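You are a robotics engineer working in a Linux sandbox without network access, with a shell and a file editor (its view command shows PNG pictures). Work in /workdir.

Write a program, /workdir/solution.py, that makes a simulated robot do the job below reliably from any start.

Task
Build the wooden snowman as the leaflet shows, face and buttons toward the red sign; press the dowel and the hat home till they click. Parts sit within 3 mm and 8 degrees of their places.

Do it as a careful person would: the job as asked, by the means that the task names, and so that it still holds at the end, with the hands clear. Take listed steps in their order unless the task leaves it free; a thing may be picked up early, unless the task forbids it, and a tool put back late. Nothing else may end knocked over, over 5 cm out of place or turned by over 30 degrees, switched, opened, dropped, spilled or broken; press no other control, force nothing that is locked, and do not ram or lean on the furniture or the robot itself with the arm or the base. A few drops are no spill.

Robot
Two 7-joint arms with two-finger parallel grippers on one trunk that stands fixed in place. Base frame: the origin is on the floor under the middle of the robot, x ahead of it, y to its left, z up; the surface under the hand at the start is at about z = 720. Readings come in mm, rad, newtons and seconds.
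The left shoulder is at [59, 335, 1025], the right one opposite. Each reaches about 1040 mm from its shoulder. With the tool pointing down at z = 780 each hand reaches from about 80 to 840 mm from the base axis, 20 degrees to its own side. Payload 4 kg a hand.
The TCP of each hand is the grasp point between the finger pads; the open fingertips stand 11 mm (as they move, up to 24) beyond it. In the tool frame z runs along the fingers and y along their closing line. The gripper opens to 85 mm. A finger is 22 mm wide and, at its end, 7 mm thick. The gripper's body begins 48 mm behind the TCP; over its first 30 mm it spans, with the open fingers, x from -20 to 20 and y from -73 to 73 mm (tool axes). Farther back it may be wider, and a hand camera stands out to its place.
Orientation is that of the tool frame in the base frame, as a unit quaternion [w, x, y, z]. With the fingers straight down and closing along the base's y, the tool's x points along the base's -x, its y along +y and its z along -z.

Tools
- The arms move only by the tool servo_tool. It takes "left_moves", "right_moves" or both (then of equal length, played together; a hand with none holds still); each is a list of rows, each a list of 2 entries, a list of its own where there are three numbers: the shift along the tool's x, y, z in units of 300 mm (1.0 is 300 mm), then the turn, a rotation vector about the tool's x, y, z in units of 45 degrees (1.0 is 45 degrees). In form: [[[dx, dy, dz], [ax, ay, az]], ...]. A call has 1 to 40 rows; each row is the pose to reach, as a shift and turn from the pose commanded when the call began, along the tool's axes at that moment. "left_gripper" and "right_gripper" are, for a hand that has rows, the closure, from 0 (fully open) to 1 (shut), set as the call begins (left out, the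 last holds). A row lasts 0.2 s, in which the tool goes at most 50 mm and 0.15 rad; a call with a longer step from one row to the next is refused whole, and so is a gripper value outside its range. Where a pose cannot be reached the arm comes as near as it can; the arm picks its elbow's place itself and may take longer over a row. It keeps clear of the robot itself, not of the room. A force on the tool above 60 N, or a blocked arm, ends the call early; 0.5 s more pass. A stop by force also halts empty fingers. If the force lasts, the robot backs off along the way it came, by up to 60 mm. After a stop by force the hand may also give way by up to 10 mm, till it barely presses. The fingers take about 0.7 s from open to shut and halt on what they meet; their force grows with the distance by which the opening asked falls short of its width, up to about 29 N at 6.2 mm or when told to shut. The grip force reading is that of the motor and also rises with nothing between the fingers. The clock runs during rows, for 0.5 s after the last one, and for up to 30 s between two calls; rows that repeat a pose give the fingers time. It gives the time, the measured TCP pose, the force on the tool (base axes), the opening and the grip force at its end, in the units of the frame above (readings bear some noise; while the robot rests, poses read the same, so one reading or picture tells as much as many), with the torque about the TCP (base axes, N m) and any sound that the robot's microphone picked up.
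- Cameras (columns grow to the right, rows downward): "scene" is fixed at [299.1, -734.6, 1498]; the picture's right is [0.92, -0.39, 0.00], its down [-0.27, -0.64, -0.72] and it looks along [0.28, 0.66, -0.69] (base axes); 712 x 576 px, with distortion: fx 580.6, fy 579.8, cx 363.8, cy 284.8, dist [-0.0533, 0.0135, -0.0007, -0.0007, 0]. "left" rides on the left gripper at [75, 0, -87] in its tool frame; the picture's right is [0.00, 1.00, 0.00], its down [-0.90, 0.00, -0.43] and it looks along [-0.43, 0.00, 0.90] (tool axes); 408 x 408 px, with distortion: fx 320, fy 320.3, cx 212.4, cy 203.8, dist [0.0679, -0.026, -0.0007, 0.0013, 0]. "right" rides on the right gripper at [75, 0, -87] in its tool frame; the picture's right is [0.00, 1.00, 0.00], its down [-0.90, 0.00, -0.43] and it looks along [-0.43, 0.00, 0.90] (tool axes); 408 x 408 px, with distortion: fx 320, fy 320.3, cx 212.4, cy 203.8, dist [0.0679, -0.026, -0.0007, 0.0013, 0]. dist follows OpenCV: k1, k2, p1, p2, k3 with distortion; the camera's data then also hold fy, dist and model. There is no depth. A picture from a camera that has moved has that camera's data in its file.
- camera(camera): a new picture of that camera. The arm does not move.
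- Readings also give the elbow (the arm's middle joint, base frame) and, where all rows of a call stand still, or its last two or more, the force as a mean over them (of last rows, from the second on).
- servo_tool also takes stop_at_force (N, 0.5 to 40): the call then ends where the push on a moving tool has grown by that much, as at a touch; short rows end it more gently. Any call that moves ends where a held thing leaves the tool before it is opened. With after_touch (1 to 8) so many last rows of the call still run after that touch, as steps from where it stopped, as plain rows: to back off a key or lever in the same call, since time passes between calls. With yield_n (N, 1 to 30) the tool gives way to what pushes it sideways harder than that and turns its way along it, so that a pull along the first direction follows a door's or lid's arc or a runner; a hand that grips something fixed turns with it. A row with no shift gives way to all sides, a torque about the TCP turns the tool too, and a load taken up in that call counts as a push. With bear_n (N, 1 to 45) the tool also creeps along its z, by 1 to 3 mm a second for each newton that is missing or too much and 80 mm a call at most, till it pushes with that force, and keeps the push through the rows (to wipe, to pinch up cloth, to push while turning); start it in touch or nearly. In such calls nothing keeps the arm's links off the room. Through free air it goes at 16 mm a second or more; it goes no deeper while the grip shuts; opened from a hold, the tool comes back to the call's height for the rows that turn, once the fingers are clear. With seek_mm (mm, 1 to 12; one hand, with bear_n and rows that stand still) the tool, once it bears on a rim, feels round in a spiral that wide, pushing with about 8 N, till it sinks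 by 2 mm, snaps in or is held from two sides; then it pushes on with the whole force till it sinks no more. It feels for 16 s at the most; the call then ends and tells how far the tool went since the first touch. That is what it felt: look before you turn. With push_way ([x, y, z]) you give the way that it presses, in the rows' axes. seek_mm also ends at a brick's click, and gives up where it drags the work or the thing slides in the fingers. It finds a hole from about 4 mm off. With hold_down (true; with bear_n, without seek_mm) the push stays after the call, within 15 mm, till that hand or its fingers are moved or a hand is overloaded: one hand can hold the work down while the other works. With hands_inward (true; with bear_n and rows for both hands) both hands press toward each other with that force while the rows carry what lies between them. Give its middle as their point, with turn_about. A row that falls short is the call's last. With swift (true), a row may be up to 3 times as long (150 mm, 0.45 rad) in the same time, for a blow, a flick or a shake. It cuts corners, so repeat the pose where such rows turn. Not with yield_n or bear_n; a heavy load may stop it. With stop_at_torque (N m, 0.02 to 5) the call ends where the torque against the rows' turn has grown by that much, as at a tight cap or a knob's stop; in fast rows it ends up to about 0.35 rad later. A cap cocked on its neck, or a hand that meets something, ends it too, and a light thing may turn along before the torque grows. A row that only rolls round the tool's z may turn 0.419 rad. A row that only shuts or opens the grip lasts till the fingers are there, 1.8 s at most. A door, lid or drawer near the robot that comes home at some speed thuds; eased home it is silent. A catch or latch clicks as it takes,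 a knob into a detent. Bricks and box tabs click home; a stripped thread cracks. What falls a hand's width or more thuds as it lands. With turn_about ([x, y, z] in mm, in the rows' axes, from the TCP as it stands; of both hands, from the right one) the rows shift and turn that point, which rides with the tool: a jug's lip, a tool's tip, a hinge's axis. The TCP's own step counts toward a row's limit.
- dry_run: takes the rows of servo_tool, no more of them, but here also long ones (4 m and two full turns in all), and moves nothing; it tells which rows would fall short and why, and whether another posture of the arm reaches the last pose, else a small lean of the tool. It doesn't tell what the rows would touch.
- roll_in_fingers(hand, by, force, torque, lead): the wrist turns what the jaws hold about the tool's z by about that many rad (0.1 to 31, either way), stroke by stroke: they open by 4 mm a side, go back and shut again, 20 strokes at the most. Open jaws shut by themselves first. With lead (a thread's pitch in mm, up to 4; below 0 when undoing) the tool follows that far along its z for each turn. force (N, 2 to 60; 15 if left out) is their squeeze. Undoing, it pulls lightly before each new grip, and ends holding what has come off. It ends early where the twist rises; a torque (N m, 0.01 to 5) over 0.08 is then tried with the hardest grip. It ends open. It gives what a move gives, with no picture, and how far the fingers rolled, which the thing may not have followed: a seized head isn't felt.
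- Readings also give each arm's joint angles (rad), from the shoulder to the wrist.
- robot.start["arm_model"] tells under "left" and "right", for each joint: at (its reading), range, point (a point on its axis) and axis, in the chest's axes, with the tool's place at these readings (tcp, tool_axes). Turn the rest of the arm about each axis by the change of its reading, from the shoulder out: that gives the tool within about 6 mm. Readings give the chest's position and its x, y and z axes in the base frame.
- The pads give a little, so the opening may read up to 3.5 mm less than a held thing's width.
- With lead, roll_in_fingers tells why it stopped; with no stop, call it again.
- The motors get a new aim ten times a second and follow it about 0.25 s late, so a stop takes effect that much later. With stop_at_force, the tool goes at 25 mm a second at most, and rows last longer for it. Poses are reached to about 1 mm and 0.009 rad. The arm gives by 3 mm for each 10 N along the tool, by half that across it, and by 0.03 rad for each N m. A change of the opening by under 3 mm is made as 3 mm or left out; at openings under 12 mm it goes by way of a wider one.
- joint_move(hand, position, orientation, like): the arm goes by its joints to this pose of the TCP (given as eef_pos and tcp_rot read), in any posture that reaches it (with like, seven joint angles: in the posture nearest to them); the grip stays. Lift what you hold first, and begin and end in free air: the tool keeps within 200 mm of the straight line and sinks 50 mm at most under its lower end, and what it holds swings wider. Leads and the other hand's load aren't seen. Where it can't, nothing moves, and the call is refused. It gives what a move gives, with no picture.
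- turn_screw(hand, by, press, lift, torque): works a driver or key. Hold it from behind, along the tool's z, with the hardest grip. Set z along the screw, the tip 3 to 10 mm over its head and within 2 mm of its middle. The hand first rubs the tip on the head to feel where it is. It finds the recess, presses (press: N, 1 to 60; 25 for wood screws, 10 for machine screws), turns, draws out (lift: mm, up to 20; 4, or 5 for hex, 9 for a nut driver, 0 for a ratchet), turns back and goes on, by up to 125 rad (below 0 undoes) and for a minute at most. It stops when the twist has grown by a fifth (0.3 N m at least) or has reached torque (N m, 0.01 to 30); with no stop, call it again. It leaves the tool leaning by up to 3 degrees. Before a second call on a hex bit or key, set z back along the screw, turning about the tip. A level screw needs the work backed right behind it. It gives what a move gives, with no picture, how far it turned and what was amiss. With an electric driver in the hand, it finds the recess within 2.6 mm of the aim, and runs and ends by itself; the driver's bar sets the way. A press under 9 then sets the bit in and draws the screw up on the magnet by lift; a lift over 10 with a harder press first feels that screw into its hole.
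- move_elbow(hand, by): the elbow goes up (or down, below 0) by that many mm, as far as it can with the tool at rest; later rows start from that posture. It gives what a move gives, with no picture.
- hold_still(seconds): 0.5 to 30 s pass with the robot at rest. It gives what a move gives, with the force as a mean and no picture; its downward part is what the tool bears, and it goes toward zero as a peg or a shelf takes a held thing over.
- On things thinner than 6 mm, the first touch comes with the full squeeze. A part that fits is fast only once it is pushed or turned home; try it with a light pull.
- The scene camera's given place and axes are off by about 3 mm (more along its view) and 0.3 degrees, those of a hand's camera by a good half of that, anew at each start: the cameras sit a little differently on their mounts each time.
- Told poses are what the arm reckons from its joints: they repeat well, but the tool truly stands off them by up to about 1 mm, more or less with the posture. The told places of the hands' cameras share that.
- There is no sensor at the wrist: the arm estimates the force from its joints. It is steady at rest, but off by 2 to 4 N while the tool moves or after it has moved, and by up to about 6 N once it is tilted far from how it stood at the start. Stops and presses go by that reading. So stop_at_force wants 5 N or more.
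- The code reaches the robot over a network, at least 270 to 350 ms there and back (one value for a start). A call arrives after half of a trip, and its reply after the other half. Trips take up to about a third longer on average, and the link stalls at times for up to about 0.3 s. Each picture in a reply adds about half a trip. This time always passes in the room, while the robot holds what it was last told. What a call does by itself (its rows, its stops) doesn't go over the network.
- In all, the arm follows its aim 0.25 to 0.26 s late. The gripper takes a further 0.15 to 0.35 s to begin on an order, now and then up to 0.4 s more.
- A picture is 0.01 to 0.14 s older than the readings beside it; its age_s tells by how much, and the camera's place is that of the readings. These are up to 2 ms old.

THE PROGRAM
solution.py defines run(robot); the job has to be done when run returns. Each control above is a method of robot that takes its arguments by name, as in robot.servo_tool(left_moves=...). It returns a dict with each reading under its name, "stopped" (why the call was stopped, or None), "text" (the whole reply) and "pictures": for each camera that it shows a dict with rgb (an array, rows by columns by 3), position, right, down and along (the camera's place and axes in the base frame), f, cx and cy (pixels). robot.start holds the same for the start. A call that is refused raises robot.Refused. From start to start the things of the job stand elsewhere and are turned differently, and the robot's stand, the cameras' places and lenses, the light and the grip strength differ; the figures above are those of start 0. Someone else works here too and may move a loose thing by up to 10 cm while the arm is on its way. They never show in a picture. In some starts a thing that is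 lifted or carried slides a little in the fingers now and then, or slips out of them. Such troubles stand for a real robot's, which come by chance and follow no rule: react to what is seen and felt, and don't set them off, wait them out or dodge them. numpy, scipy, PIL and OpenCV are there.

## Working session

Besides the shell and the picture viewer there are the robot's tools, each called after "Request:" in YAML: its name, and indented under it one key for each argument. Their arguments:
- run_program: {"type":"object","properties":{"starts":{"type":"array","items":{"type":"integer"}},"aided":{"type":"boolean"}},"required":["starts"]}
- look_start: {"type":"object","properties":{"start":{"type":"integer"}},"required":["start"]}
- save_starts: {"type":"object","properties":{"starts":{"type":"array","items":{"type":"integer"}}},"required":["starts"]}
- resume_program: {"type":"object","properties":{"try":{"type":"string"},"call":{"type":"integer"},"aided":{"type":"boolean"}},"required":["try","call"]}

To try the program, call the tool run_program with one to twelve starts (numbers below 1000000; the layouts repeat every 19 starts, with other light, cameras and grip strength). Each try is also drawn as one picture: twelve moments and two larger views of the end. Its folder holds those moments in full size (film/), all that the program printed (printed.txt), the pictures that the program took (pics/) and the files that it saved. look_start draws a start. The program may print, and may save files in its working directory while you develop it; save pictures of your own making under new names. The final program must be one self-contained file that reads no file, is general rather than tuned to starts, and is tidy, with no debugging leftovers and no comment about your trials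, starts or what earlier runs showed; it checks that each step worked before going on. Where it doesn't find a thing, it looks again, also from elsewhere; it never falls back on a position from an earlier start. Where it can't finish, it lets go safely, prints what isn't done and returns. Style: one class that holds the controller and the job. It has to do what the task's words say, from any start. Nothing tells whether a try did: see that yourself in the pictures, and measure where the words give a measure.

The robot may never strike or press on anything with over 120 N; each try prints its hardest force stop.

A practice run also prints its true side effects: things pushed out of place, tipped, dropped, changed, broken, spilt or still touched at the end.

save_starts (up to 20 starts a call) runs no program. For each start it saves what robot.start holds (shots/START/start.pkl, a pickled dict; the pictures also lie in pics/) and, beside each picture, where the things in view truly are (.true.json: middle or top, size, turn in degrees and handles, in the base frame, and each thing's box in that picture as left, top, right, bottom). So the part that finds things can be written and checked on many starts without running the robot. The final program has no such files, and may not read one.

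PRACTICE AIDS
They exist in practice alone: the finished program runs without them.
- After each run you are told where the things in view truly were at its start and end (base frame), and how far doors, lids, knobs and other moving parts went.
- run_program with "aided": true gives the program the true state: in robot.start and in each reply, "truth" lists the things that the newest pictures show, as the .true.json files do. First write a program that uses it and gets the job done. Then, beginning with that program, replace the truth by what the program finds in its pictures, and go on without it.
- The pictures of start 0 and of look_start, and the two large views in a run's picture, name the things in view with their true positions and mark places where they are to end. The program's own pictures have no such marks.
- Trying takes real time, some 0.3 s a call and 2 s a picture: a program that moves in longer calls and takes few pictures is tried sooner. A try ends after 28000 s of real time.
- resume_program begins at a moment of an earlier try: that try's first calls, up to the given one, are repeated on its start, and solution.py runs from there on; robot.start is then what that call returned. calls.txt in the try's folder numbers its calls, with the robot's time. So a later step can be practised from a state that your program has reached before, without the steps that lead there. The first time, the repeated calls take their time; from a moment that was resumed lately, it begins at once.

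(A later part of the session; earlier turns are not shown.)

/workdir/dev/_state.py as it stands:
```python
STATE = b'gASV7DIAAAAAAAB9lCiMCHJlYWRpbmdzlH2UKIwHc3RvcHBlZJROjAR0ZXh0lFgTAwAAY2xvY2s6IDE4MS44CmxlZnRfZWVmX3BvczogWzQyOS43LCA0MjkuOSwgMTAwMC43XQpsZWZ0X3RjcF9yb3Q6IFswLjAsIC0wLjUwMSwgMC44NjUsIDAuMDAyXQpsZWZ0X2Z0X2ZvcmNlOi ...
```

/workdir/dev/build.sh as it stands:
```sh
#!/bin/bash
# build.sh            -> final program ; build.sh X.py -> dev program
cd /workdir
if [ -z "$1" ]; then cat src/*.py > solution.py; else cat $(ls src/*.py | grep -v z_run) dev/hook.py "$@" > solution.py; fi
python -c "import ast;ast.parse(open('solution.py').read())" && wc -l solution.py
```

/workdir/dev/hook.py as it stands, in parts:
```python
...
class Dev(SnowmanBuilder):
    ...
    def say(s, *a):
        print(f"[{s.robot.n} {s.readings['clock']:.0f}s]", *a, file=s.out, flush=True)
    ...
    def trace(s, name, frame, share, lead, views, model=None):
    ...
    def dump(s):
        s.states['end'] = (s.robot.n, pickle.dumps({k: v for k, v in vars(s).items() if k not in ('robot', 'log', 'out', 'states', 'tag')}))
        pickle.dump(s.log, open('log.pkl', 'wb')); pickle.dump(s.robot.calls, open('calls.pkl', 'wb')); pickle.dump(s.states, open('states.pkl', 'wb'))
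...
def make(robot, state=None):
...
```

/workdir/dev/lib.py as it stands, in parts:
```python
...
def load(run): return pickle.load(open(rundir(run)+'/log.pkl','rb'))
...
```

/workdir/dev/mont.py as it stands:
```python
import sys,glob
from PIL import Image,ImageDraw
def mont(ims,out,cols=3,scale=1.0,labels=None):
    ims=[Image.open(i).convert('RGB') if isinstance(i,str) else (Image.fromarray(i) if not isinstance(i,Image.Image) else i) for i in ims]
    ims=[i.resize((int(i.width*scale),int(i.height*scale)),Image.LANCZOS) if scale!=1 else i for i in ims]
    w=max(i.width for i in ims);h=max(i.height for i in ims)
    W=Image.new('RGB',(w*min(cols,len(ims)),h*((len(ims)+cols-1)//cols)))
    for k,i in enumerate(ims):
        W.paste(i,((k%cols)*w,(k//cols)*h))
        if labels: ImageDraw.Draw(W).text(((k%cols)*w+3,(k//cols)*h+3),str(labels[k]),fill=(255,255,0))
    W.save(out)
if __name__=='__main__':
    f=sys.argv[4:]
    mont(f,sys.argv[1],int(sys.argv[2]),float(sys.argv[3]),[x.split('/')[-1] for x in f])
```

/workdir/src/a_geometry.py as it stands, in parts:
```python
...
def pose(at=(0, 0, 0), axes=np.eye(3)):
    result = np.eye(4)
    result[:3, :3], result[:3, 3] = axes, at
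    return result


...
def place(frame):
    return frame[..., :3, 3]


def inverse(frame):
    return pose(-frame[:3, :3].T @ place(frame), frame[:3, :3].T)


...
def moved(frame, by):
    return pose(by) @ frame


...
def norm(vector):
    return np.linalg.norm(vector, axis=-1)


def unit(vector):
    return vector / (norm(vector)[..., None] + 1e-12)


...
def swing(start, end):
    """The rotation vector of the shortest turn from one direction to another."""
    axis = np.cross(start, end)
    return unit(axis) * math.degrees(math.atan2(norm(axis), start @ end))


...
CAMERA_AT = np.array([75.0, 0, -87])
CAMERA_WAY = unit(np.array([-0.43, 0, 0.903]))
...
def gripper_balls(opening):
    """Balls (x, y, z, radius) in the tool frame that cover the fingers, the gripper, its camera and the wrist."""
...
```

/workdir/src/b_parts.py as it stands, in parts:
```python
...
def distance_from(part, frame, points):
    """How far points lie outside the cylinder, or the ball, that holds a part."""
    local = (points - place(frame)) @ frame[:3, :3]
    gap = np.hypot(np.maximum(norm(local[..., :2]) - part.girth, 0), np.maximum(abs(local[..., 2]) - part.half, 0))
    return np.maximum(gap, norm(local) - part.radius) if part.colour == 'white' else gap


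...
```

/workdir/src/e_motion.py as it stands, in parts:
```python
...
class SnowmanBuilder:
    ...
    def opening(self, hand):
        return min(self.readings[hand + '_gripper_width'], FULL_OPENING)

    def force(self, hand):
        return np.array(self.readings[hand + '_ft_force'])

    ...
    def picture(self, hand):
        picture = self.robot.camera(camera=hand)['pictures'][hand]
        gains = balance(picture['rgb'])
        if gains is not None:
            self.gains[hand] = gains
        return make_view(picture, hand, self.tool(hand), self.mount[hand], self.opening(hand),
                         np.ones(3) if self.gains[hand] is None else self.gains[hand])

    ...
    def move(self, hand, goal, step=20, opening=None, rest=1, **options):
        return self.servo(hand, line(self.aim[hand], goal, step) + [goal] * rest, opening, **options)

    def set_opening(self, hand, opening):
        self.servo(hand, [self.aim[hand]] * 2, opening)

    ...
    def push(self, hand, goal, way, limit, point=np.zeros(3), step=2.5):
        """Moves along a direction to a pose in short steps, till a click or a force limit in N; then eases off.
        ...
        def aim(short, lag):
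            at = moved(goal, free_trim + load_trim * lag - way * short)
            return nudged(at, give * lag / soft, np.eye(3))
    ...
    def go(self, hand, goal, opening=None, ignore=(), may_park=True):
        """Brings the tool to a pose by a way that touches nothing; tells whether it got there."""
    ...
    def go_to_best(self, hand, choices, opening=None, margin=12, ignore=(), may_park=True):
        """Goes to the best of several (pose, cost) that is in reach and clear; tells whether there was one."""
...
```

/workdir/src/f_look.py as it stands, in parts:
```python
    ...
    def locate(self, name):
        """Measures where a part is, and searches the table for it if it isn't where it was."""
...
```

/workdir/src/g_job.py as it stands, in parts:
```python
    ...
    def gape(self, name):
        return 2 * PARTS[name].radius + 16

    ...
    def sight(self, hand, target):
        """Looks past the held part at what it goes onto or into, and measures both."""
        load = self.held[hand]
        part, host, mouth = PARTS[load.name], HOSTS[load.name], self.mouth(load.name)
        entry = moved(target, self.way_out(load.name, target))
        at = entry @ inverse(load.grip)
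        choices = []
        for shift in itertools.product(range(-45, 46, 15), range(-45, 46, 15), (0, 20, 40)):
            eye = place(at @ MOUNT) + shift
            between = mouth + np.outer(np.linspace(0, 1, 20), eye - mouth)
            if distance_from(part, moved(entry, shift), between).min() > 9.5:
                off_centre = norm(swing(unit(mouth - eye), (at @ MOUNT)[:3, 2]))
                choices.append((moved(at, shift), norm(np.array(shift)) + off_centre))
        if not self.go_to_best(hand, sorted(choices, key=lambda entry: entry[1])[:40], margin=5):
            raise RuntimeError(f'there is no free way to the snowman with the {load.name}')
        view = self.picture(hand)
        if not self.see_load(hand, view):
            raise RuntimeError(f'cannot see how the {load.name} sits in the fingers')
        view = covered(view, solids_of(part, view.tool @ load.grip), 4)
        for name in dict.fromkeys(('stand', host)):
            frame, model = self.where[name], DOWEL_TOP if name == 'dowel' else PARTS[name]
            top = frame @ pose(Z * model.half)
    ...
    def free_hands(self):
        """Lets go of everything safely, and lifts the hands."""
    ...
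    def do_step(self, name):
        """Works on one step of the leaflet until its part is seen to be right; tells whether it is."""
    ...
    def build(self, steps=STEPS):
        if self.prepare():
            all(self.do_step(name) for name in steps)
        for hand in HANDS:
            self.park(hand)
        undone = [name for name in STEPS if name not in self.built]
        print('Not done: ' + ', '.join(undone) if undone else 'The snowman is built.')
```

```bash
cd /workdir && cat src/a_geometry.py dev/hook.py dev/x2.py dev/x4.py dev/state.py dev/fits.py
```

```text
"""Builds the wooden snowman of the leaflet with two arms and their hand cameras.

Lengths are in mm and angles in degrees, joint angles apart. A pose is a 4 x 4 matrix in the base frame.
Every part has its z along its bore or peg and goes home along its -z; its x is the snowman's front.
"""
import itertools
import math
from types import SimpleNamespace as Record

import cv2
import numpy as np
from scipy.spatial.transform import Rotation

HANDS = ('left', 'right')
OTHER = {'left': 'right', 'right': 'left'}
SIDE = {'left': 1, 'right': -1}
X, Y, Z = np.eye(3)


# ---------------------------------------------------------------- poses

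def pose(at=(0, 0, 0), axes=np.eye(3)):
    result = np.eye(4)
    result[:3, :3], result[:3, 3] = axes, at
    return result


def turn(vector):
    """The pose of a turn by a rotation vector."""
    return pose(axes=Rotation.from_rotvec(vector, degrees=True).as_matrix())


def turn_of(frame):
    return Rotation.from_matrix(frame[..., :3, :3]).as_rotvec(degrees=True)


def place(frame):
    return frame[..., :3, 3]


def inverse(frame):
    return pose(-frame[:3, :3].T @ place(frame), frame[:3, :3].T)


def carried(frame, points):
    """Points given in a frame, or in each of several, as seen from outside it."""
    return points @ np.swapaxes(frame[..., :3, :3], -1, -2) + place(frame)[..., None, :]


def moved(frame, by):
    return pose(by) @ frame


def turned(frame, vector, about=None):
    about = place(frame) if about is None else about
    return pose(about) @ turn(vector) @ pose(-about) @ frame


def norm(vector):
    return np.linalg.norm(vector, axis=-1)


def unit(vector):
    return vector / (norm(vector)[..., None] + 1e-12)


def wrapped(angle):
    return (angle + 180) % 360 - 180


def bearing(vector):
    return math.degrees(math.atan2(vector[1], vector[0]))


def heading(azimuth, elevation=0):
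    a, e = math.radians(azimuth), math.radians(elevation)
    return np.array([math.cos(a) * math.cos(e), math.sin(a) * math.cos(e), math.sin(e)])


def swing(start, end):
    """The rotation vector of the shortest turn from one direction to another."""
    axis = np.cross(start, end)
    return unit(axis) * math.degrees(math.atan2(norm(axis), start @ end))


def along(at, z_axis, x_near=X):
    """The pose at a point with this z axis and its x axis as near as can be to x_near."""
    z_axis = unit(np.asarray(z_axis, float))
    y_axis = np.cross(z_axis, x_near)
    y_axis = unit(y_axis if norm(y_axis) > 1e-6 else np.cross(z_axis, Y))
    return pose(at, np.column_stack([np.cross(y_axis, z_axis), y_axis, z_axis]))


def line(start, end, step, laps=0):
    """Tool poses on a straight way, in steps that one row can make, with so many added rolls about the fingers."""
    lean = swing(start[:3, 2], end[:3, 2])
    roll = turn_of(inverse(turned(start, lean)) @ end)[2] + 360 * laps
    shift = place(end) - place(start)
    count = max(1, math.ceil(norm(shift) / step), math.ceil(math.hypot(norm(lean), roll) / min(8, 1 + step / 3)))
    return [moved(turned(start, lean * k), shift * k) @ turn(Z * roll * k) for k in np.arange(1, count + 1) / count]


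def viewpoint(target, distance, axes, rise=8):
    """The tool pose with these axes whose camera has a point so far off, so many degrees over the picture's middle."""
    ray = turn(Y * rise)[:3, :3] @ CAMERA_WAY
    return pose(target - axes @ (CAMERA_AT + ray * distance), axes)


DOWN = turn(Y * 180)


def tool(at, azimuth=0, tilt=0, roll=0):
    """A tool pose whose fingers lean toward an azimuth; its camera is below at roll 0 and on top at 180."""
    return pose(at) @ turn(Z * azimuth) @ turn(Y * -tilt) @ DOWN @ turn(Z * roll)


# ---------------------------------------------------------------- arm and gripper

FULL_OPENING = 85.0
CAMERA_AT = np.array([75.0, 0, -87])
CAMERA_WAY = unit(np.array([-0.43, 0, 0.903]))
EASY_JOINTS = np.array([-0.3, 0.55, -0.65, 1.45, 0.35, 1.33, 0])


def arm_of(model, chest):
    axes = unit(np.array(model['axis']) @ chest[:3, :3].T)
    cross = np.array([np.cross(np.eye(3), axis) for axis in axes])
    at_tool = chest @ pose(model['tcp'], Rotation.from_matrix(np.array(model['tool_axes']).T).as_matrix())
    return Record(zero=np.array(model['at']), limits=np.array(model['range']), axes=axes, cross=cross,
                  points=carried(chest, np.array(model['point'])), tool=at_tool)


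def forward(arm, joints):
    """The tool's pose, and a point on each joint's axis with its direction, for one posture or many."""
    batch = joints.shape[:-1]
    rotation, offset = np.broadcast_to(np.eye(3), batch + (3, 3)), np.zeros(batch + (3,))
    points, axes = np.empty(batch + (7, 3)), np.empty(batch + (7, 3))
    for i in range(7):
        points[..., i, :] = rotation @ arm.points[i] + offset
        axes[..., i, :] = rotation @ arm.axes[i]
        angle = (joints[..., i] - arm.zero[i])[..., None, None]
        cross = arm.cross[i]
        rotation = rotation @ (np.eye(3) + np.sin(angle) * cross + (1 - np.cos(angle)) * (cross @ cross))
        offset = points[..., i, :] - rotation @ arm.points[i]
    frame = np.zeros(batch + (4, 4))
    frame[..., :3, :3], frame[..., :3, 3], frame[..., 3, 3] = rotation, offset, 1
    return frame @ arm.tool, points, axes


def jacobian(frame, points, axes, length):
    levers = np.cross(axes, place(frame)[..., None, :] - points) / length
    return np.swapaxes(np.concatenate([levers, axes], -1), -1, -2)


def joint_step(arm, joints, goal, pull=0.0):
    """The least change of the joints toward a pose, drawn toward an easy posture by pull; and the miss."""
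    frame, points, axes = forward(arm, joints)
    rotation = goal[..., :3, :3] @ np.swapaxes(frame[..., :3, :3], -1, -2)
    miss = np.concatenate([(place(goal) - place(frame)) / 300, np.radians(turn_of(rotation))], -1)
    jac = jacobian(frame, points, axes, 300)
    flipped = np.swapaxes(jac, -1, -2)
    solver = flipped @ np.linalg.inv(jac @ flipped + 1e-4 * np.eye(6))
    drift = (pull * (EASY_JOINTS - joints) * [1, 1, 1, 1, 0.2, 1, 0])[..., None]
    change = (solver @ (miss[..., None] - jac @ drift) + drift)[..., 0]
    return change * np.minimum(1, 0.3 / (abs(change).max(-1, keepdims=True) + 1e-9)), norm(miss)


def joint_room(arm, joints):
    """How far the nearest joint is from its limit, the straight elbow counting as one."""
    room = np.minimum(joints - arm.limits[:, 0], arm.limits[:, 1] - joints).min(-1)
    return np.minimum(room, joints[..., 3] - 0.3)


def cramp(room):
    """The cost of working with so little room for the joints."""
    return 200 * np.maximum(0.4 - room, 0)


def postures(arm, goals):
    """An easy posture for each of the tool poses, and the room that its joints have (below 0: out of reach)."""
    goals = np.array(goals)
    joints = np.tile(EASY_JOINTS, (len(goals), 1))
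    for _ in range(12):
        frame = forward(arm, joints)[0]
        roll = turn_of(np.swapaxes(frame[:, :3, :3], 1, 2) @ goals[:, :3, :3])[:, 2]
        joints[:, 6] += np.radians(roll) * np.sign(arm.axes[6] @ arm.tool[:3, 2])
        joints += joint_step(arm, joints, goals)[0]
    for pull in [0.25] * 25 + [0] * 5:
        change, miss = joint_step(arm, joints, goals, pull)
        joints += change
    joints = np.radians(wrapped(np.degrees(joints)))
    return joints, np.where(miss < 2e-3, joint_room(arm, joints), -1)


def followed(arm, joints, path):
    """The postures by which the servo follows a path, or None where it cannot."""
    result = []
    for goal in path:
        for _ in range(3):
            change, miss = joint_step(arm, joints, goal)
            joints = joints + change
        if miss > 5e-3 or joint_room(arm, joints) < 0.03:
            return None
        result.append(joints)
    return np.array(result)


def fingertip(opening):
    """How far the fingertips stand beyond the TCP."""
    return math.sqrt(57.5 ** 2 - (opening / 2 - 5.7) ** 2) - 32.8


def gripper_balls(opening):
    """Balls (x, y, z, radius) in the tool frame that cover the fingers, the gripper, its camera and the wrist."""
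    tip, half = fingertip(opening), opening / 2
    balls = [(0, 0, -69, 20), (0, 0, -110, 42), (0, 0, -150, 46), (-45, 0, -115, 16), (75, 0, -87, 22),
             (55, 0, -108, 16), (0, 0, -200, 46), (0, 0, -250, 46), (0, 0, -305, 52)]
    for side in (1, -1):
        balls += [(x, side * (half + 3.5), tip - back, 3.5) for x in (-7.5, 0, 7.5) for back in (3.5, 14, 25)]
        balls += [(0, side * (half + 13), tip - 44, 14), (0, side * (half / 2 + 26), -42, 18),
                  (0, side * (50 + half / 10), -62, 20), (0, side * 25, -69, 20), (45, side * 22, -162, 27)]
    return np.array(balls)


def arm_balls(arm, joints, in_tool):
    """The balls that cover the hand, with what it holds, and the forearm in each posture."""
    frame, points, _ = forward(arm, joints)
    share = np.linspace(0.15, 1, 6)[:, None]
    forearm = points[..., 5:6, :] * (1 - share) + points[..., 3:4, :] * share
    return np.concatenate([carried(frame, in_tool[:, :3]), forearm], -2), np.r_[in_tool[:, 3], [52] * len(share)]


# ================= DEV HOOK =================
import pickle, time, traceback, sys
np.set_printoptions(suppress=True, linewidth=200, precision=2)
class Spy:
    def __init__(s, robot):
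        s._r = robot; s.start = robot.start; s.Refused = robot.Refused; s.n = 0; s.truth = robot.start.get('truth'); s.pic = None; s.calls = []
    def __getattr__(s, name):
        f = getattr(s._r, name)
        def g(**k):
            s.n += 1
            try: r = f(**k)
            except s.Refused as e:
                print('   REFUSED', name, str(e)[:200]); raise
            if 'truth' in r and name == 'camera': s.truth = r['truth']
            if name == 'camera': s.pic = r['pictures'][k['camera']]
            else:
                extra = [l for l in r['text'].split('\n') if not l.startswith(('left', 'right', 'chest', 'clock', 'stopped', 'truth'))]
                if extra or r['stopped']: BUILDER[0].say('   CALL', name, r['stopped'], [e[:200] for e in extra])
            s.calls.append((s.n, name, {a: (len(b) if a.endswith('moves') else b) for a, b in k.items()}, BUILDER[0].aim.copy(), sys._getframe(3).f_code.co_name, {a: b for a, b in r.items() if a not in ('pictures', 'text', 'truth')}))
            return r
        return g
TRUE={'large ball':'large ball','buttoned ball':'buttoned ball','scarf':'felt scarf','head':'snowman head','brim':'hat brim','nose':'carrot nose','dowel':'long dowel','crown':'hat crown','stand':'log stand','left twig':'twig arm','right twig':'twig arm'}
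class Dev(SnowmanBuilder):
    def __init__(s, robot):
        s.log = []; s.tag = ''; s.out = open('trace.txt', 'w'); s.states = {}
        super().__init__(robot)
    def say(s, *a):
        print(f"[{s.robot.n} {s.readings['clock']:.0f}s]", *a, file=s.out, flush=True)
    def picture(s, hand):
        v = super().picture(hand)
        f = sys._getframe(1); tag = s.tag or (f.f_back if f.f_code.co_name == 'look' else f).f_code.co_name
        s.log.append(dict(tag=tag, n=s.robot.n, hand=hand, pic=s.robot.pic, tool=v.tool, mount=s.mount[hand], opening=s.opening(hand), gains=s.gains[hand], truth=s.robot.truth, where=dict(s.where), built=list(s.built), held={h: l and dict(vars(l)) for h, l in s.held.items()}, joints=s.joints(hand), fits=[]))
        v.log = s.log[-1]
        return v
    def true(s, name):
        return [t for t in (s.robot.truth or []) if name in t['name']]
    def trace(s, name, frame, share, lead, views, model=None):
        views[-1].log['fits'].append((name, frame, share, vars(model) if model else None))
        T = sorted(s.true(TRUE[name]), key=lambda t: norm(np.array(t['centre']) - place(frame)))
        tr = ''
        if T:
            t = T[0]; c = np.array(t['centre'], float) - (Z * 7 if name == 'stand' else 0)
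            yaw = bearing(frame[:3, 2]) if name in PLUGGED else bearing(frame[:3, 0]) + 90
            tr = f"err {(place(frame) - c).round(1)} yaw {wrapped(yaw - t['yaw']):.1f} truetilt {t['tilt']}"
        s.say(sys._getframe(1).f_code.co_name, name, views[-1].hand[0], len(views), place(frame).round(1), f"az {bearing(frame[:3, 0]):.1f} tilt {math.degrees(math.acos(np.clip(frame[2, 2], -1, 1))):.1f} share {share:.2f} lead {lead:.1f}", tr)
    def trace_push(s, name, short):
        s.say('  pushed', name, f'short {short:.1f} clicks {s.clicks}')
    def trace_plan(s, name, p):
        d = lambda T: f"az {bearing(T[:3, 2]):.0f} tilt {math.degrees(math.acos(np.clip(-T[2, 2], -1, 1))):.0f} camaz {bearing(T[:3, 0]):.0f}"
        s.say('PLAN', name, p.hand, f'cost {p.cost:.0f}', 'pick', d(s.where[name] @ inverse(p.grip)), 'put', d(p.target @ inverse(p.grip)), place(p.target).round(), f'yaw {bearing(p.target[:3, 0]):.0f}', 'grip', place(p.grip).round(1))
    def do_step(s, name):
        s.states[name] = (s.robot.n, pickle.dumps({k: v for k, v in vars(s).items() if k not in ('robot', 'log', 'out', 'states', 'tag')}))
        s.say('=== STEP', name)
        ok = super().do_step(name)
        s.say('=== DONE' if ok else '=== FAILED', name)
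        s.dump()
        return ok
    def dump(s):
        s.states['end'] = (s.robot.n, pickle.dumps({k: v for k, v in vars(s).items() if k not in ('robot', 'log', 'out', 'states', 'tag')}))
        pickle.dump(s.log, open('log.pkl', 'wb')); pickle.dump(s.robot.calls, open('calls.pkl', 'wb')); pickle.dump(s.states, open('states.pkl', 'wb'))
_print = print
def print(*a, **k):
    _print(*a, **k)
    if 'file' not in k and BUILDER: BUILDER[0].say('>>', *a)
BUILDER = []
def make(robot, state=None):
    if state is None: b = Dev(Spy(robot))
    else:
        import base64
        b = Dev.__new__(Dev); b.robot = Spy(robot); b.log = []; b.tag = ''; b.out = open('trace.txt', 'w'); b.states = {}
        vars(b).update(pickle.loads(base64.b64decode(state)))
    BUILDER[:] = [b]
    return b
TRIES = 4
def run(robot):
    b = make(robot)
    try:
        b.build(STEPS[:7])
    finally:
        b.dump()
TRIES = 4
def run(robot):
    b = make(robot, STATE)
    try:
        for n in STEPS[:7]:
            if n not in b.built and not b.do_step(n): break
    finally:
        b.dump()
# state.py run step -> writes dev/_state.py, prints call number
exec(open('/workdir/dev/lib.py').read())
import base64
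n,blob=pickle.load(open(rundir(sys.argv[1])+'/states.pkl','rb'))[sys.argv[2]]
open('/workdir/dev/_state.py','w').write(f"STATE = {base64.b64encode(blob)!r}\n"); print(rundir(sys.argv[1]),'call',n)
# fits.py run [filter-substring] [first] [last] : overlays of logged fits
exec(open('/workdir/dev/lib.py').read())
L=load(sys.argv[1]); pat=sys.argv[2] if len(sys.argv)>2 else ''; lo=int(sys.argv[3]) if len(sys.argv)>3 else 0; hi=int(sys.argv[4]) if len(sys.argv)>4 else 99999
ims=[];lab=[]
for e in L:
    key=e['tag']+' '+' '.join(f[0] for f in e['fits'])
    if lo<=e['n']<=hi and any(p in key for p in pat.split(',')):
        v=mkview(e)
        if e['fits']: ims.append(overlay(v,[(Record(**f[3]) if f[3] else PARTS[f[0]],f[1]) for f in e['fits']],330))
        else: ims.append(cv2.resize(u8(v.image),(330,330),interpolation=cv2.INTER_AREA))
        lab.append(f"{e['n']} {e['hand'][0]} {key} "+' '.join(f'{f[2]:.2f}' for f in e['fits']))
mont(ims[:15],'/workdir/v/a.png',5,1,lab); print(len(ims))
```

```bash
cd /workdir && cat dev/lib.py && python dev/fits.py 13 sight
```

```text
import pickle,glob,sys,time,json
for _f in sorted(glob.glob('/workdir/src/[a-d]_*.py')): exec(compile(open(_f).read(),_f,'exec'))
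sys.path.insert(0,'/workdir/dev')
from mont import mont
np.set_printoptions(suppress=True,linewidth=200,precision=2)
def campose(p): return pose(p['position'],Rotation.from_matrix(np.column_stack([p['right'],p['down'],p['along']])).as_matrix())
def tl(r,h): return campose(r['pictures'][h])@inverse(MOUNT) if h+'_eef_pos' not in r else pose(r[h+'_eef_pos'],Rotation.from_quat(r[h+'_tcp_rot'],scalar_first=True).as_matrix())
def oldviews(run):
    return {t:make_view(r['pictures'][c],c,tl(r,c),MOUNT,r.get(c+'_gripper_width',85),np.ones(3)) for t,c,r in pickle.load(open(glob.glob(f'/workdir/runs/{run}*')[0]+'/log.pkl','rb')) if c!='scene'}
def overlay(view,items,size=380,zoom=None,showfree=False):
    """items: (part,frame)"""
    P=[project(view,carried(T,outline(p,T,view)[0])) for p,T in items]
    A=np.concatenate(P); H,W=view.free.shape; A=A[(A>0).all(1)&(A<W).all(1)]
    if not len(A): A=np.array([[0,0],[W,H]])
    c=(A.min(0)+A.max(0))/2; z=zoom or size/(np.ptp(A,axis=0).max()+24)
    M=np.array([[z,0,size/2-z*c[0]],[0,z,size/2-z*c[1]]])
    src=view.image*(1 if not showfree else (0.6+0.4*view.free[...,None]))
    im=cv2.warpAffine(np.clip(src,0,255).astype(np.uint8),M,(size,size),flags=cv2.INTER_CUBIC)
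    for p in P:
        for u in p@M[:,:2].T+M[:,2]: cv2.circle(im,tuple(int(x) for x in (u*16).round()),14,(0,255,0),-1,cv2.LINE_AA,4)
    return im
def rundir(run):
    run=str(run)
    if '/' in run: return run
    r,_,st=run.partition(':')
    if r=='-': r=sorted(glob.glob('/workdir/runs/*'))[-1].split('/')[-1][:3]
    return sorted(glob.glob(f'/workdir/runs/{int(r):03d}_start{st or "*"}'))[0]
def load(run): return pickle.load(open(rundir(run)+'/log.pkl','rb'))
def mkview(e,mount=None):
    g=balance(e['pic']['rgb']); g=g if g is not None else (e['gains'] if e['gains'] is not None else np.ones(3))
    return make_view(e['pic'],e['hand'],e['tool'],e['mount'] if mount is None else mount,e['opening'],g)
def u8(a): return np.clip(a,0,255).astype(np.uint8)
NAMES={'large ball':'large ball','buttoned ball':'buttoned ball','felt scarf':'scarf','snowman head':'head','hat brim':'brim','carrot nose':'nose','long dowel':'dowel','hat crown':'crown','log stand':'stand'}
def truth_poses(truth):
    out={}
    for t in truth:
        c=np.array(t['centre'],float); n=NAMES.get(t['name'])
        if t['name']=='twig arm': n='left twig' if t['yaw']>0 else 'right twig'
        if n is None: continue
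        T=pose(c)@turn(Z*(t['yaw']-90))
        if t['tilt']>170: T=T@turn(X*180)
        if n in('nose','left twig','right twig'): T=along(c,heading(t['yaw']),Z)
        if n=='stand': T[2,3]-=7; out['sign']=T@SIGN_AT
        if n=='brim': T[2,3]+=.5
        if n=='scarf': T=T@pose((4.5,2.5,0))
        out[n]=T
    return out
RUNS=['8:0']+[f'9:{k}' for k in (2,3,5,7,8,9,11,12,15,16,17)]
def alltruth(L):
    o={}
    for e in L: o={**truth_poses(e['truth']),**o}
    return o
3
```

View /workdir/v/a.png

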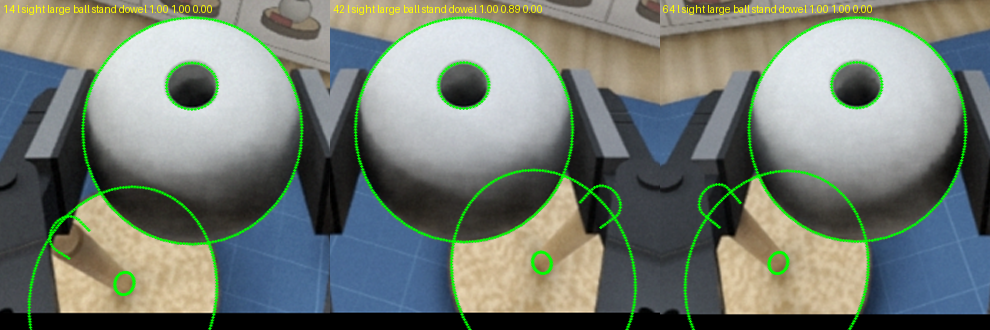

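```bash
cd /workdir && python - <<'E'
import re
s=open('src/g_job.py').read()
old=s[s.index("        choices = []\n        for shift in itertools.product(range(-45, 46, 15)"):s.index("        if not self.go_to_best(hand, sorted(choices")]
new='''        fingers, choices = gripper_balls(self.opening(hand)), []
        for shift in itertools.product(range(-60, 61, 12), range(-60, 61, 12), (0, 20, 40)):
            target_seen = place(inverse(moved(at, shift)) @ pose(mouth))
            between = target_seen + np.outer(np.linspace(0, 0.7, 20), CAMERA_AT - target_seen)
            gap = min(distance_from(part, load.grip, between).min(),
                      (norm(between[:, None] - fingers[:, :3]) - fingers[:, 3]).min() - 2)
            off_centre = norm(swing(unit(target_seen - CAMERA_AT), CAMERA_WAY))
            if gap > 9 and off_centre < 26:
                choices.append((moved(at, shift), norm(np.array(shift)) + off_centre))
'''
s=s.replace(old,new)
s=s.replace('''            all(self.do_step(name) for name in steps)
''','''            all(self.do_step(name) for name in steps)
        self.free_hands()
''')
open('src/g_job.py','w').write(s)
E
python dev/state.py 10 'large ball' && dev/build.sh dev/_state.py dev/x4.py
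```

```text
/workdir/runs/010_start0 call 89
1641 solution.py
```

Request:
resume_program:
  try: "010_start0"
  call: 89
  aided: true

```text
start 0: the program ran to its end; ended at 437 s after 119 calls; force stops 0; side effects: none; picture: runs/014_start0/film.png
truly, at the start (base frame, mm): large ball middle [694.0, 38.0, 749.0], turned -54.0 degrees; buttoned ball middle [582.0, -268.0, 745.0], turned 175.0 degrees; felt scarf middle [468.0, 360.0, 730.0], turned 104.0 degrees; snowman head middle [505.0, 144.0, 742.0], turned -152.0 degrees; hat brim middle [655.0, -285.0, 737.0], turned -90.0 degrees; carrot nose middle [535.0, 205.0, 742.0], turned 180.0 degrees; twig arm middle [515.0, 297.0, 742.0], turned 90.0 degrees; twig arm middle [525.0, -397.0, 742.0], turned -90.0 degrees; long dowel middle [665.0, -185.0, 804.0], turned 180.0 degrees; hat crown middle [599.0, -403.0, 739.0], turned -66.0 degrees; log stand middle [595.0, -65.0, 743.0], turned -90.0 degrees; snowman project board middle [575.0, -65.0, 738.0], turned -90.0 degrees; snowman leaflet middle [869.0, -136.0, 853.0], turned -95.0 degrees
truly, at the end (base frame, mm): large ball middle [595.0, -66.0, 769.0], turned 36.0 degrees; buttoned ball middle [596.0, -66.0, 811.0], turned -89.0 degrees; felt scarf middle [468.0, 361.0, 730.0], turned 100.0 degrees; snowman head middle [505.0, 144.0, 742.0], turned -152.0 degrees; hat brim middle [655.0, -285.0, 737.0], turned -90.0 degrees; twig arm middle [515.0, 297.0, 742.0], turned 90.0 degrees; twig arm middle [525.0, -397.0, 742.0], turned -90.0 degrees; long dowel middle [596.0, -66.0, 810.0], turned 0.0 degrees; hat crown middle [599.0, -403.0, 739.0], turned -66.0 degrees; log stand middle [596.0, -66.0, 743.0],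 turned -90.0 degrees; snowman project board middle [575.0, -65.0, 738.0], turned -90.0 degrees; snowman leaflet middle [869.0, -136.0, 853.0], turned -95.0 degrees
scarf: the fingers missed the scarf
scarf: the fingers missed the scarf
scarf: the fingers missed the scarf
scarf: the fingers missed the scarf
```

```bash
cd /workdir && cat runs/014_start0/trace.txt | cut -c1-220; cat dev/calls.py
```

```text
[0 182s] === STEP large ball
[2 186s] inspect large ball l 1 [693.7  36.3 748.4] az 0.1 tilt 0.8 share 1.00 lead 2.0 err [-0.3 -1.7 -0.6] yaw 144.1 truetilt 0
[4 191s] inspect large ball l 2 [693.5  36.3 748.7] az -0.2 tilt 0.8 share 1.00 lead 3.4 err [-0.5 -1.7 -0.3] yaw 143.8 truetilt 0
[4 191s] PLAN large ball left cost 23 pick az -75 tilt 60 camaz -75 put az 15 tilt 60 camaz 15 [595. -67. 769.] yaw 90 grip [-0.   0.   8.2]
[6 197s] take large ball l 1 [693.4  36.6 749. ] az -0.2 tilt 0.0 share 1.00 lead 0.0 err [-0.6 -1.4 -0. ] yaw 143.8 truetilt 0
[14 220s] see_load large ball l 1 [ 534.2 -116.   922. ] az 90.0 tilt 0.9 share 0.97 lead 0.0 err [-0.8 -1.  -1. ] yaw 144.0 truetilt 0
[14 220s] sight stand l 1 [594.7 -66.9 736. ] az 180.0 tilt 0.0 share 0.00 lead 0.0 err [-1.3 -1.9  0. ] yaw -0.0 truetilt 0
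[14 220s] sight dowel l 1 [594.  -66.7 810.3] az 179.6 tilt 1.0 share 1.00 lead 0.0 err [-1.  -0.7  0.3] yaw -89.4 truetilt 1
[23 233s]   pushed large ball short 0.1 clicks 1
[33 261s] inspect large ball r 1 [594.9 -67.7 769.5] az -0.7 tilt 0.3 share 0.93 lead 9.4 err [-0.1 -1.7  0.5] yaw 53.3 truetilt 0
[36 272s] inspect large ball r 2 [595.1 -67.9 769.9] az -0.2 tilt 2.8 share 0.91 lead 9.4 err [ 0.1 -1.9  0.9] yaw 53.8 truetilt 0
[36 272s] === DONE large ball
[36 272s] === STEP buttoned ball
[38 277s] inspect buttoned ball r 1 [ 582.  -270.   745.2] az 85.1 tilt 0.8 share 0.99 lead 1.5 err [ 0.  -2.   0.2] yaw 0.1 truetilt 0
[40 281s] inspect buttoned ball r 2 [ 581.6 -268.9  745.9] az 85.9 tilt 1.2 share 0.90 lead 2.4 err [-0.4 -0.9  0.9] yaw 0.9 truetilt 0
[40 281s] PLAN buttoned ball right cost 14 pick az -94 tilt 30 camaz -94 put az -0 tilt 30 camaz -0 [595. -67. 811.] yaw 180 grip [ 0. -0. 10.]
[44 296s] take buttoned ball r 1 [ 581.6 -268.5  745. ] az 85.3 tilt 0.0 share 0.98 lead 0.0 err [-0.4 -0.5  0. ] yaw 0.3 truetilt 0
[51 310s] see_load buttoned ball r 1 [557.  -55.5 917.6] az 179.7 tilt 1.2 share 0.93 lead 0.0 err [ 0.  -1.5  0.6] yaw -0.3 truetilt 1
[51 310s] sight stand r 1 [594.9 -67.8 736. ] az 180.0 tilt 0.0 share 1.00 lead 0.0 err [-1.1 -1.8  0. ] yaw -0.0 truetilt 0
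[51 310s] sight dowel r 1 [594.5 -68.7 810. ] az -0.0 tilt 0.7 share 1.00 lead 0.0 err [-0.5 -1.7  0. ] yaw 91.0 truetilt 1
[60 323s]   pushed buttoned ball short -0.6 clicks 1
[69 343s] inspect buttoned ball r 1 [595.4 -67.  811.6] az -179.5 tilt 0.2 share 0.85 lead 0.0 err [-0.6 -1.   0.6] yaw -0.5 truetilt 0
[71 347s] inspect buttoned ball r 2 [595.9 -67.  811.6] az -179.7 tilt 0.8 share 0.84 lead 2.0 err [-0.1 -1.   0.6] yaw -0.7 truetilt 0
[71 347s] === DONE buttoned ball
[71 347s] === STEP scarf
[73 351s] inspect scarf l 1 [471.6 362.5 728.7] az 13.3 tilt 1.6 share 0.89 lead inf err [ 3.6  2.5 -1.3] yaw -0.7 truetilt 0
[75 354s] inspect scarf l 2 [472.3 363.  730.2] az 12.9 tilt 1.5 share 0.91 lead inf err [4.3 3.  0.2] yaw -1.1 truetilt 0
[75 354s] PLAN scarf left cost 20 pick az -162 tilt 5 camaz -162 put az 5 tilt 5 camaz 5 [595. -67. 834.] yaw 180 grip [-5.   0.  19.6]
[77 361s] take scarf l 1 [471.9 363.1 729.8] az 14.4 tilt 0.0 share 0.85 lead 0.0 err [ 3.9  3.1 -0.2] yaw 0.4 truetilt 0
[83 372s] >> scarf: the fingers missed the scarf
[85 375s] inspect scarf l 1 [472.9 363.1 728.1] az 10.6 tilt 2.3 share 0.90 lead inf err [ 4.9  2.1 -1.9] yaw -0.4 truetilt 0
[87 379s] inspect scarf l 2 [472.  363.2 729.8] az 10.8 tilt 2.4 share 0.86 lead inf err [ 4.   2.2 -0.2] yaw -0.2 truetilt 0
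[87 379s] PLAN scarf left cost 20 pick az -144 tilt 5 camaz -144 put az 25 tilt 5 camaz 25 [595. -67. 834.] yaw 180 grip [-5.   0.  19.6]
[89 383s] take scarf l 1 [472.3 363.3 729.8] az 11.1 tilt 0.0 share 0.76 lead 0.0 err [ 4.3  2.3 -0.2] yaw 0.1 truetilt 0
[95 394s] >> scarf: the fingers missed the scarf
[97 397s] inspect scarf l 1 [473.1 363.2 728.1] az 10.1 tilt 2.3 share 0.90 lead inf err [ 5.1  2.2 -1.9] yaw -0.9 truetilt 0
[99 401s] inspect scarf l 2 [472.3 363.4 729.5] az 10.3 tilt 2.3 share 0.87 lead inf err [ 4.3  2.4 -0.5] yaw -0.7 truetilt 0
[99 401s] PLAN scarf left cost 20 pick az -145 tilt 5 camaz -145 put az 25 tilt 5 camaz 25 [595. -67. 834.] yaw 180 grip [-5.   0.  19.6]
[101 405s] take scarf l 1 [472.4 363.1 729.8] az 10.0 tilt 0.0 share 0.79 lead 0.0 err [ 4.4  2.1 -0.2] yaw -1.0 truetilt 0
[107 415s] >> scarf: the fingers missed the scarf
[109 418s] inspect scarf l 1 [472.6 363.3 728.4] az 9.9 tilt 2.4 share 0.88 lead inf err [ 4.6  2.3 -1.6] yaw -1.1 truetilt 0
[111 422s] inspect scarf l 2 [472.  363.4 729.7] az 10.1 tilt 2.3 share 0.87 lead inf err [ 4.   2.4 -0.3] yaw -0.9 truetilt 0
[111 422s] PLAN scarf left cost 20 pick az -145 tilt 5 camaz -145 put az 25 tilt 5 camaz 25 [595. -67. 834.] yaw 180 grip [-5.   0.  19.6]
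[113 426s] take scarf l 1 [472.6 363.  729.8] az 10.1 tilt 0.0 share 0.79 lead 0.0 err [ 4.6  2.  -0.2] yaw -0.9 truetilt 0
[119 437s] >> scarf: the fingers missed the scarf
[119 437s] === FAILED scarf
# calls.py run first last hand
exec(open('/workdir/dev/lib.py').read())
C=pickle.load(open(rundir(sys.argv[1])+'/calls.pkl','rb')); lo,hi=int(sys.argv[2]),int(sys.argv[3])
for n,name,k,aim,fn,r in C:
    if lo<=n<=hi and name!='camera':
        h='left' if 'left_moves' in k or k.get('hand')=='left' else 'right'
        T=tl(r|{'pictures':{}},h)
        print(n,fn[:8],h[0],k.get(h+'_moves'),f"{r['clock']:.0f}",'at',place(T).round(1),'rot',turn_of(T@inverse(aim[h])).round(1),'prevaim-at',(place(aim[h])-place(T)).round(1),'F',np.array(r[h+'_ft_force']),'w',r[h+'_gripper_width'])
```

View /workdir/runs/014_start0/film.png

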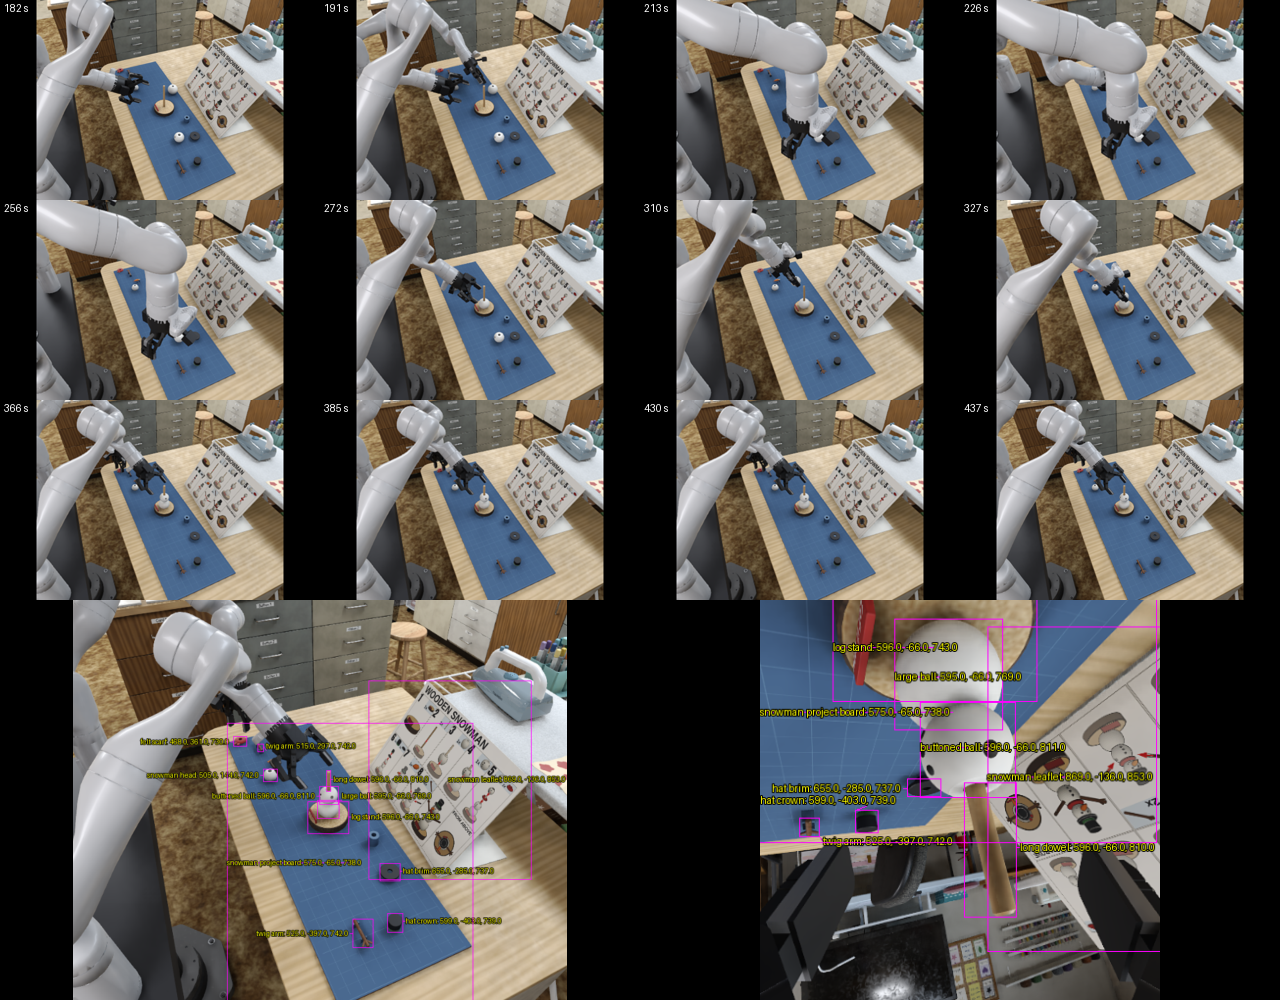

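```bash
cd /workdir && python dev/calls.py 14 76 96; python dev/calls.py 14 14 33
```

```text
76 take l 17 361 at [473.2 363.6 799.5] rot [ -21.    -8.7 -105.8] prevaim-at [ -5.4  24.3 -17.1] F [ 1.4 -1.4  0.7] w 56.4
78 take l 5 363 at [469.  362.1 758.6] rot [-0.3 -0.   1.5] prevaim-at [ 4.4  1.2 41.1] F [ 0.3 -0.4  1.4] w 56.4
79 push l 2 364 at [469.2 362.1 753.8] rot [-0.3 -0.1 -0. ] prevaim-at [0.3 0.2 5. ] F [ 2.1 -1.2  1.5] w 56.4
80 push l 2 366 at [468.9 363.  749.6] rot [-0.3 -0.1 -0. ] prevaim-at [ 0.7 -0.7  4.1] F [ 1.2 -0.8  2.1] w 56.4
81 take l 2 368 at [469.3 361.8 750.9] rot [-0.3 -0.3 -0.2] prevaim-at [-0.3  0.4 -1.4] F [ 2.9 -2.2  4.1] w 23.7
82 draw_bac l 2 370 at [468.7 362.2 749.7] rot [-0.1  0.3 -0.2] prevaim-at [ 0.3 -0.  -0.2] F [ 0.  -0.9  0.9] w 56.4
83 draw_bac l 5 372 at [473.1 363.5 794.7] rot [ 0.   0.2 -0.2] prevaim-at [ -4.1  -1.3 -45.2] F [ 0.5 -0.2  0.6] w 56.4
84 <genexpr l 7 375 at [492.2 363.2 785.8] rot [  2.8 -17.3 -19. ] prevaim-at [-19.4   0.3   8.5] F [1.1 0.1 1.1] w 85.1
86 <genexpr l 11 379 at [485.3 379.1 783.9] rot [ 1.6  0.8 56.9] prevaim-at [  7.1 -16.1   2. ] F [ 1.5 -0.7  0.6] w 85.1
88 take l 7 383 at [472.7 364.3 799.8] rot [-14.2  10.7 -21. ] prevaim-at [ 12.6  14.8 -15.7] F [1.8 0.4 0.9] w 56.4
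90 take l 5 385 at [470.4 361.5 758.7] rot [-0.2  0.2 -0. ] prevaim-at [ 2.4  2.4 41. ] F [ 0.4 -0.2  1.4] w 56.4
91 push l 2 387 at [469.8 362.1 753.6] rot [-0.2  0.2 -0.4] prevaim-at [ 0.5 -0.3  5.2] F [ 0.7 -1.3  0.6] w 56.4
92 push l 2 388 at [469.7 361.4 749.4] rot [-0.1  0.2  0.2] prevaim-at [0.2 0.5 4.4] F [-0.6 -0.1  1.9] w 56.4
93 take l 2 390 at [469.8 361.3 750.9] rot [-0.1 -0.1  0.2] prevaim-at [-0.   0.1 -1.2] F [-1.4  0.3  4.8] w 23.2
94 draw_bac l 2 392 at [469.9 361.3 749.9] rot [-0.1 -0.1  0.2] prevaim-at [-0.1  0.1 -0.2] F [-0.4 -0.5  0.7] w 55.9
95 draw_bac l 5 394 at [472.7 363.2 794.6] rot [-0.1 -0.1  0.2] prevaim-at [ -2.9  -1.8 -44.9] F [-0.2 -0.2  0. ] w 55.9
96 <genexpr l 9 397 at [492.2 363.3 786. ] rot [  5.5 -16.7 -35.9] prevaim-at [-19.3   0.5   8.5] F [-0.2  0.8  1.2] w 85.1
15 insert l 8 223 at [586.5 -68.7 928. ] rot [-0.5  1.2  0.1] prevaim-at [-59.2 -48.6  -2.7] F [0.8 0.3 0.2] w 55.7
16 push l 2 224 at [587.6 -69.3 924.8] rot [-0.1  0.2  0.2] prevaim-at [-0.8  0.3  2.6] F [1.4 0.7 0.4] w 55.7
17 push l 2 226 at [587.6 -69.4 922.6] rot [-0.1  0.1  0.1] prevaim-at [-0.4  0.   2.3] F [ 1.  -0.3  0.6] w 55.7
18 push l 2 227 at [586.5 -68.8 920.4] rot [-0.1  0.3  0.1] prevaim-at [ 0.7 -0.5  2. ] F [ 2.6 -0.2  0.3] w 55.7
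19 push l 2 228 at [586.8 -68.9 917.8] rot [-0.1  0.2  0.1] prevaim-at [-0.  -0.2  2.1] F [ 2.9 -0.2  0.2] w 55.7
20 push l 2 230 at [586.8 -68.9 915.2] rot [-0.1  0.2  0.2] prevaim-at [ 0.1 -0.3  2.2] F [1.8 0.5 0.3] w 55.7
21 push l 2 231 at [586.9 -68.9 912.8] rot [-0.1  0.3  0.2] prevaim-at [ 0.  -0.3  2.1] F [1.  0.5 1. ] w 55.7
22 push l 2 232 at [586.9 -68.8 909.6] rot [-0.1  0.3  0.2] prevaim-at [ 0.1 -0.5  2.8] F [ 1.6  0.5 -0.1] w 55.7
23 push l 2 233 at [587.3 -69.5 908.6] rot [-0.1  0.3  0.2] prevaim-at [-0.3  0.2  1.3] F [ 1.3  0.7 -0.5] w 55.7
24 insert l 23 239 at [588.7 -67.9 779.4] rot [-0.1  0.3  0.1] prevaim-at [ -1.5  -1.6 129.1] F [ 1.4 -0.8 -0.3] w 55.7
25 push l 2 240 at [588.6 -68.6 775.6] rot [-0.1  0.1  0.1] prevaim-at [-0.1  0.2  3.8] F [ 2.9  0.8 -0.4] w 55.7
26 push l 2 241 at [588.1 -69.  772. ] rot [-0.1  0.2  0.2] prevaim-at [0.2 0.2 3.4] F [ 2.1  0.2 -0.8] w 55.7
27 draw_bac l 2 243 at [588.2 -68.8 772.2] rot [-0.1  0.2  0.2] prevaim-at [-0.   0.1 -0.2] F [ 1.9  0.1 -0.4] w 72.5
28 draw_bac l 5 245 at [550.7 -78.2 796.1] rot [-0.1  0.2  0.2] prevaim-at [ 37.5   9.5 -24.1] F [1.7 0.4 0.3] w 72.5
29 <genexpr l 7 248 at [ 550.8  -78.4 1041.3] rot [-0.1  0.1  0.2] prevaim-at [   0.1   -0.2 -246.1] F [2.3 0.1 1.6] w 72.5
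30 <genexpr l None 256 at [ 429.8  430.4 1039.8] rot [  7.9  59.8 -41.1] prevaim-at [ 121.1 -509.     0.2] F [1.3 0.2 0.6] w 72.5
31 <genexpr l 2 257 at [ 430.2  429.9 1000.1] rot [-0.2  0.2 -0.1] prevaim-at [-0.2  0.1 39.9] F [-0.3 -0.6  1.4] w 72.5
32 go r 12 261 at [ 594.5 -100.5  833.7] rot [ 46.5  12.5 -28.2] prevaim-at [-164.5 -329.5  166.3] F [-2.8  0.5 -0.4] w 85.1
```

```bash
cd /workdir && cat > dev/x5.py <<'E'
def run(robot):
    b = make(robot, STATE)
    try:
        name='scarf'
        b.locate(name)
        plan=b.plan(name); hand=plan.hand; frame=b.where[name]; grip=plan.grip
        b.go(hand, frame @ inverse(grip) @ pose(-Z * 50), b.gape(name))
        at = frame @ inverse(grip)
        b.move(hand, at @ pose(-Z * 9), step=12)
        b.push(hand, at, at[:3, 2], 4, step=5)
        for o in (44,41,38,35,32,28,20):
            b.set_opening(hand,o); b.tag=f'o{o}'
            v=b.picture(hand); b.trace(name,frame,1,0,[v])
            b.say(o,b.readings[hand+'_gripper_width'],b.readings[hand+'_finger_force'],b.force(hand))
        b.set_opening(hand,50);b.set_opening(hand,33)
        b.move(hand,moved(b.aim[hand],Z*60)); b.tag='up'; v=b.picture(hand); b.trace(name,moved(frame,Z*60),1,0,[v])
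        b.say(b.readings[hand+'_gripper_width'],b.readings[hand+'_finger_force'],b.force(hand))
        b.set_opening(hand,0); b.tag='up0'; v=b.picture(hand); b.trace(name,moved(frame,Z*60),1,0,[v])
        b.say(b.readings[hand+'_gripper_width'],b.readings[hand+'_finger_force'],b.force(hand))
    finally:
        b.dump()
E
python dev/state.py 14 scarf; sed -n 158,164p runs/014_start0/calls.txt | cut -c1-150; dev/build.sh dev/_state.py dev/x5.py
```

```text
/workdir/runs/014_start0 call 71
158 343.5 s camera
159 347.1 s servo_tool
160 347.4 s camera
161 351.1 s servo_tool
162 351.4 s camera
163 354.5 s servo_tool
164 354.9 s camera
1654 solution.py
```

Request:
resume_program:
  try: "014_start0"
  call: 160
  aided: true

```text
start 0: the program ran to its end; ended at 388 s after 28 calls; force stops 0; side effects: snow scarf is still touched; picture: runs/015_start0/film.png
truly, at the start (base frame, mm): large ball middle [694.0, 38.0, 749.0], turned -54.0 degrees; buttoned ball middle [582.0, -268.0, 745.0], turned 175.0 degrees; felt scarf middle [468.0, 360.0, 730.0], turned 104.0 degrees; snowman head middle [505.0, 144.0, 742.0], turned -152.0 degrees; hat brim middle [655.0, -285.0, 737.0], turned -90.0 degrees; carrot nose middle [535.0, 205.0, 742.0], turned 180.0 degrees; twig arm middle [515.0, 297.0, 742.0], turned 90.0 degrees; twig arm middle [525.0, -397.0, 742.0], turned -90.0 degrees; long dowel middle [665.0, -185.0, 804.0], turned 180.0 degrees; hat crown middle [599.0, -403.0, 739.0], turned -66.0 degrees; log stand middle [595.0, -65.0, 743.0], turned -90.0 degrees; snowman project board middle [575.0, -65.0, 738.0], turned -90.0 degrees; snowman leaflet middle [869.0, -136.0, 853.0], turned -95.0 degrees
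truly, at the end (base frame, mm): large ball middle [595.0, -66.0, 769.0], turned 36.0 degrees; buttoned ball middle [595.0, -66.0, 811.0], turned -88.0 degrees; felt scarf middle [468.0, 359.0, 789.0], turned 100.0 degrees; snowman head middle [505.0, 144.0, 742.0], turned -152.0 degrees; hat brim middle [655.0, -285.0, 737.0], turned -90.0 degrees; twig arm middle [515.0, 297.0, 742.0], turned 90.0 degrees; twig arm middle [525.0, -397.0, 742.0], turned -90.0 degrees; long dowel middle [595.0, -66.0, 810.0], turned 0.0 degrees; hat crown middle [599.0, -403.0, 739.0], turned -66.0 degrees; log stand middle [596.0, -66.0, 743.0], turned -90.0 degrees; snowman project board middle [575.0, -65.0, 738.0], turned -90.0 degrees; snowman leaflet middle [869.0, -136.0, 853.0], turned -95.0 degrees
```

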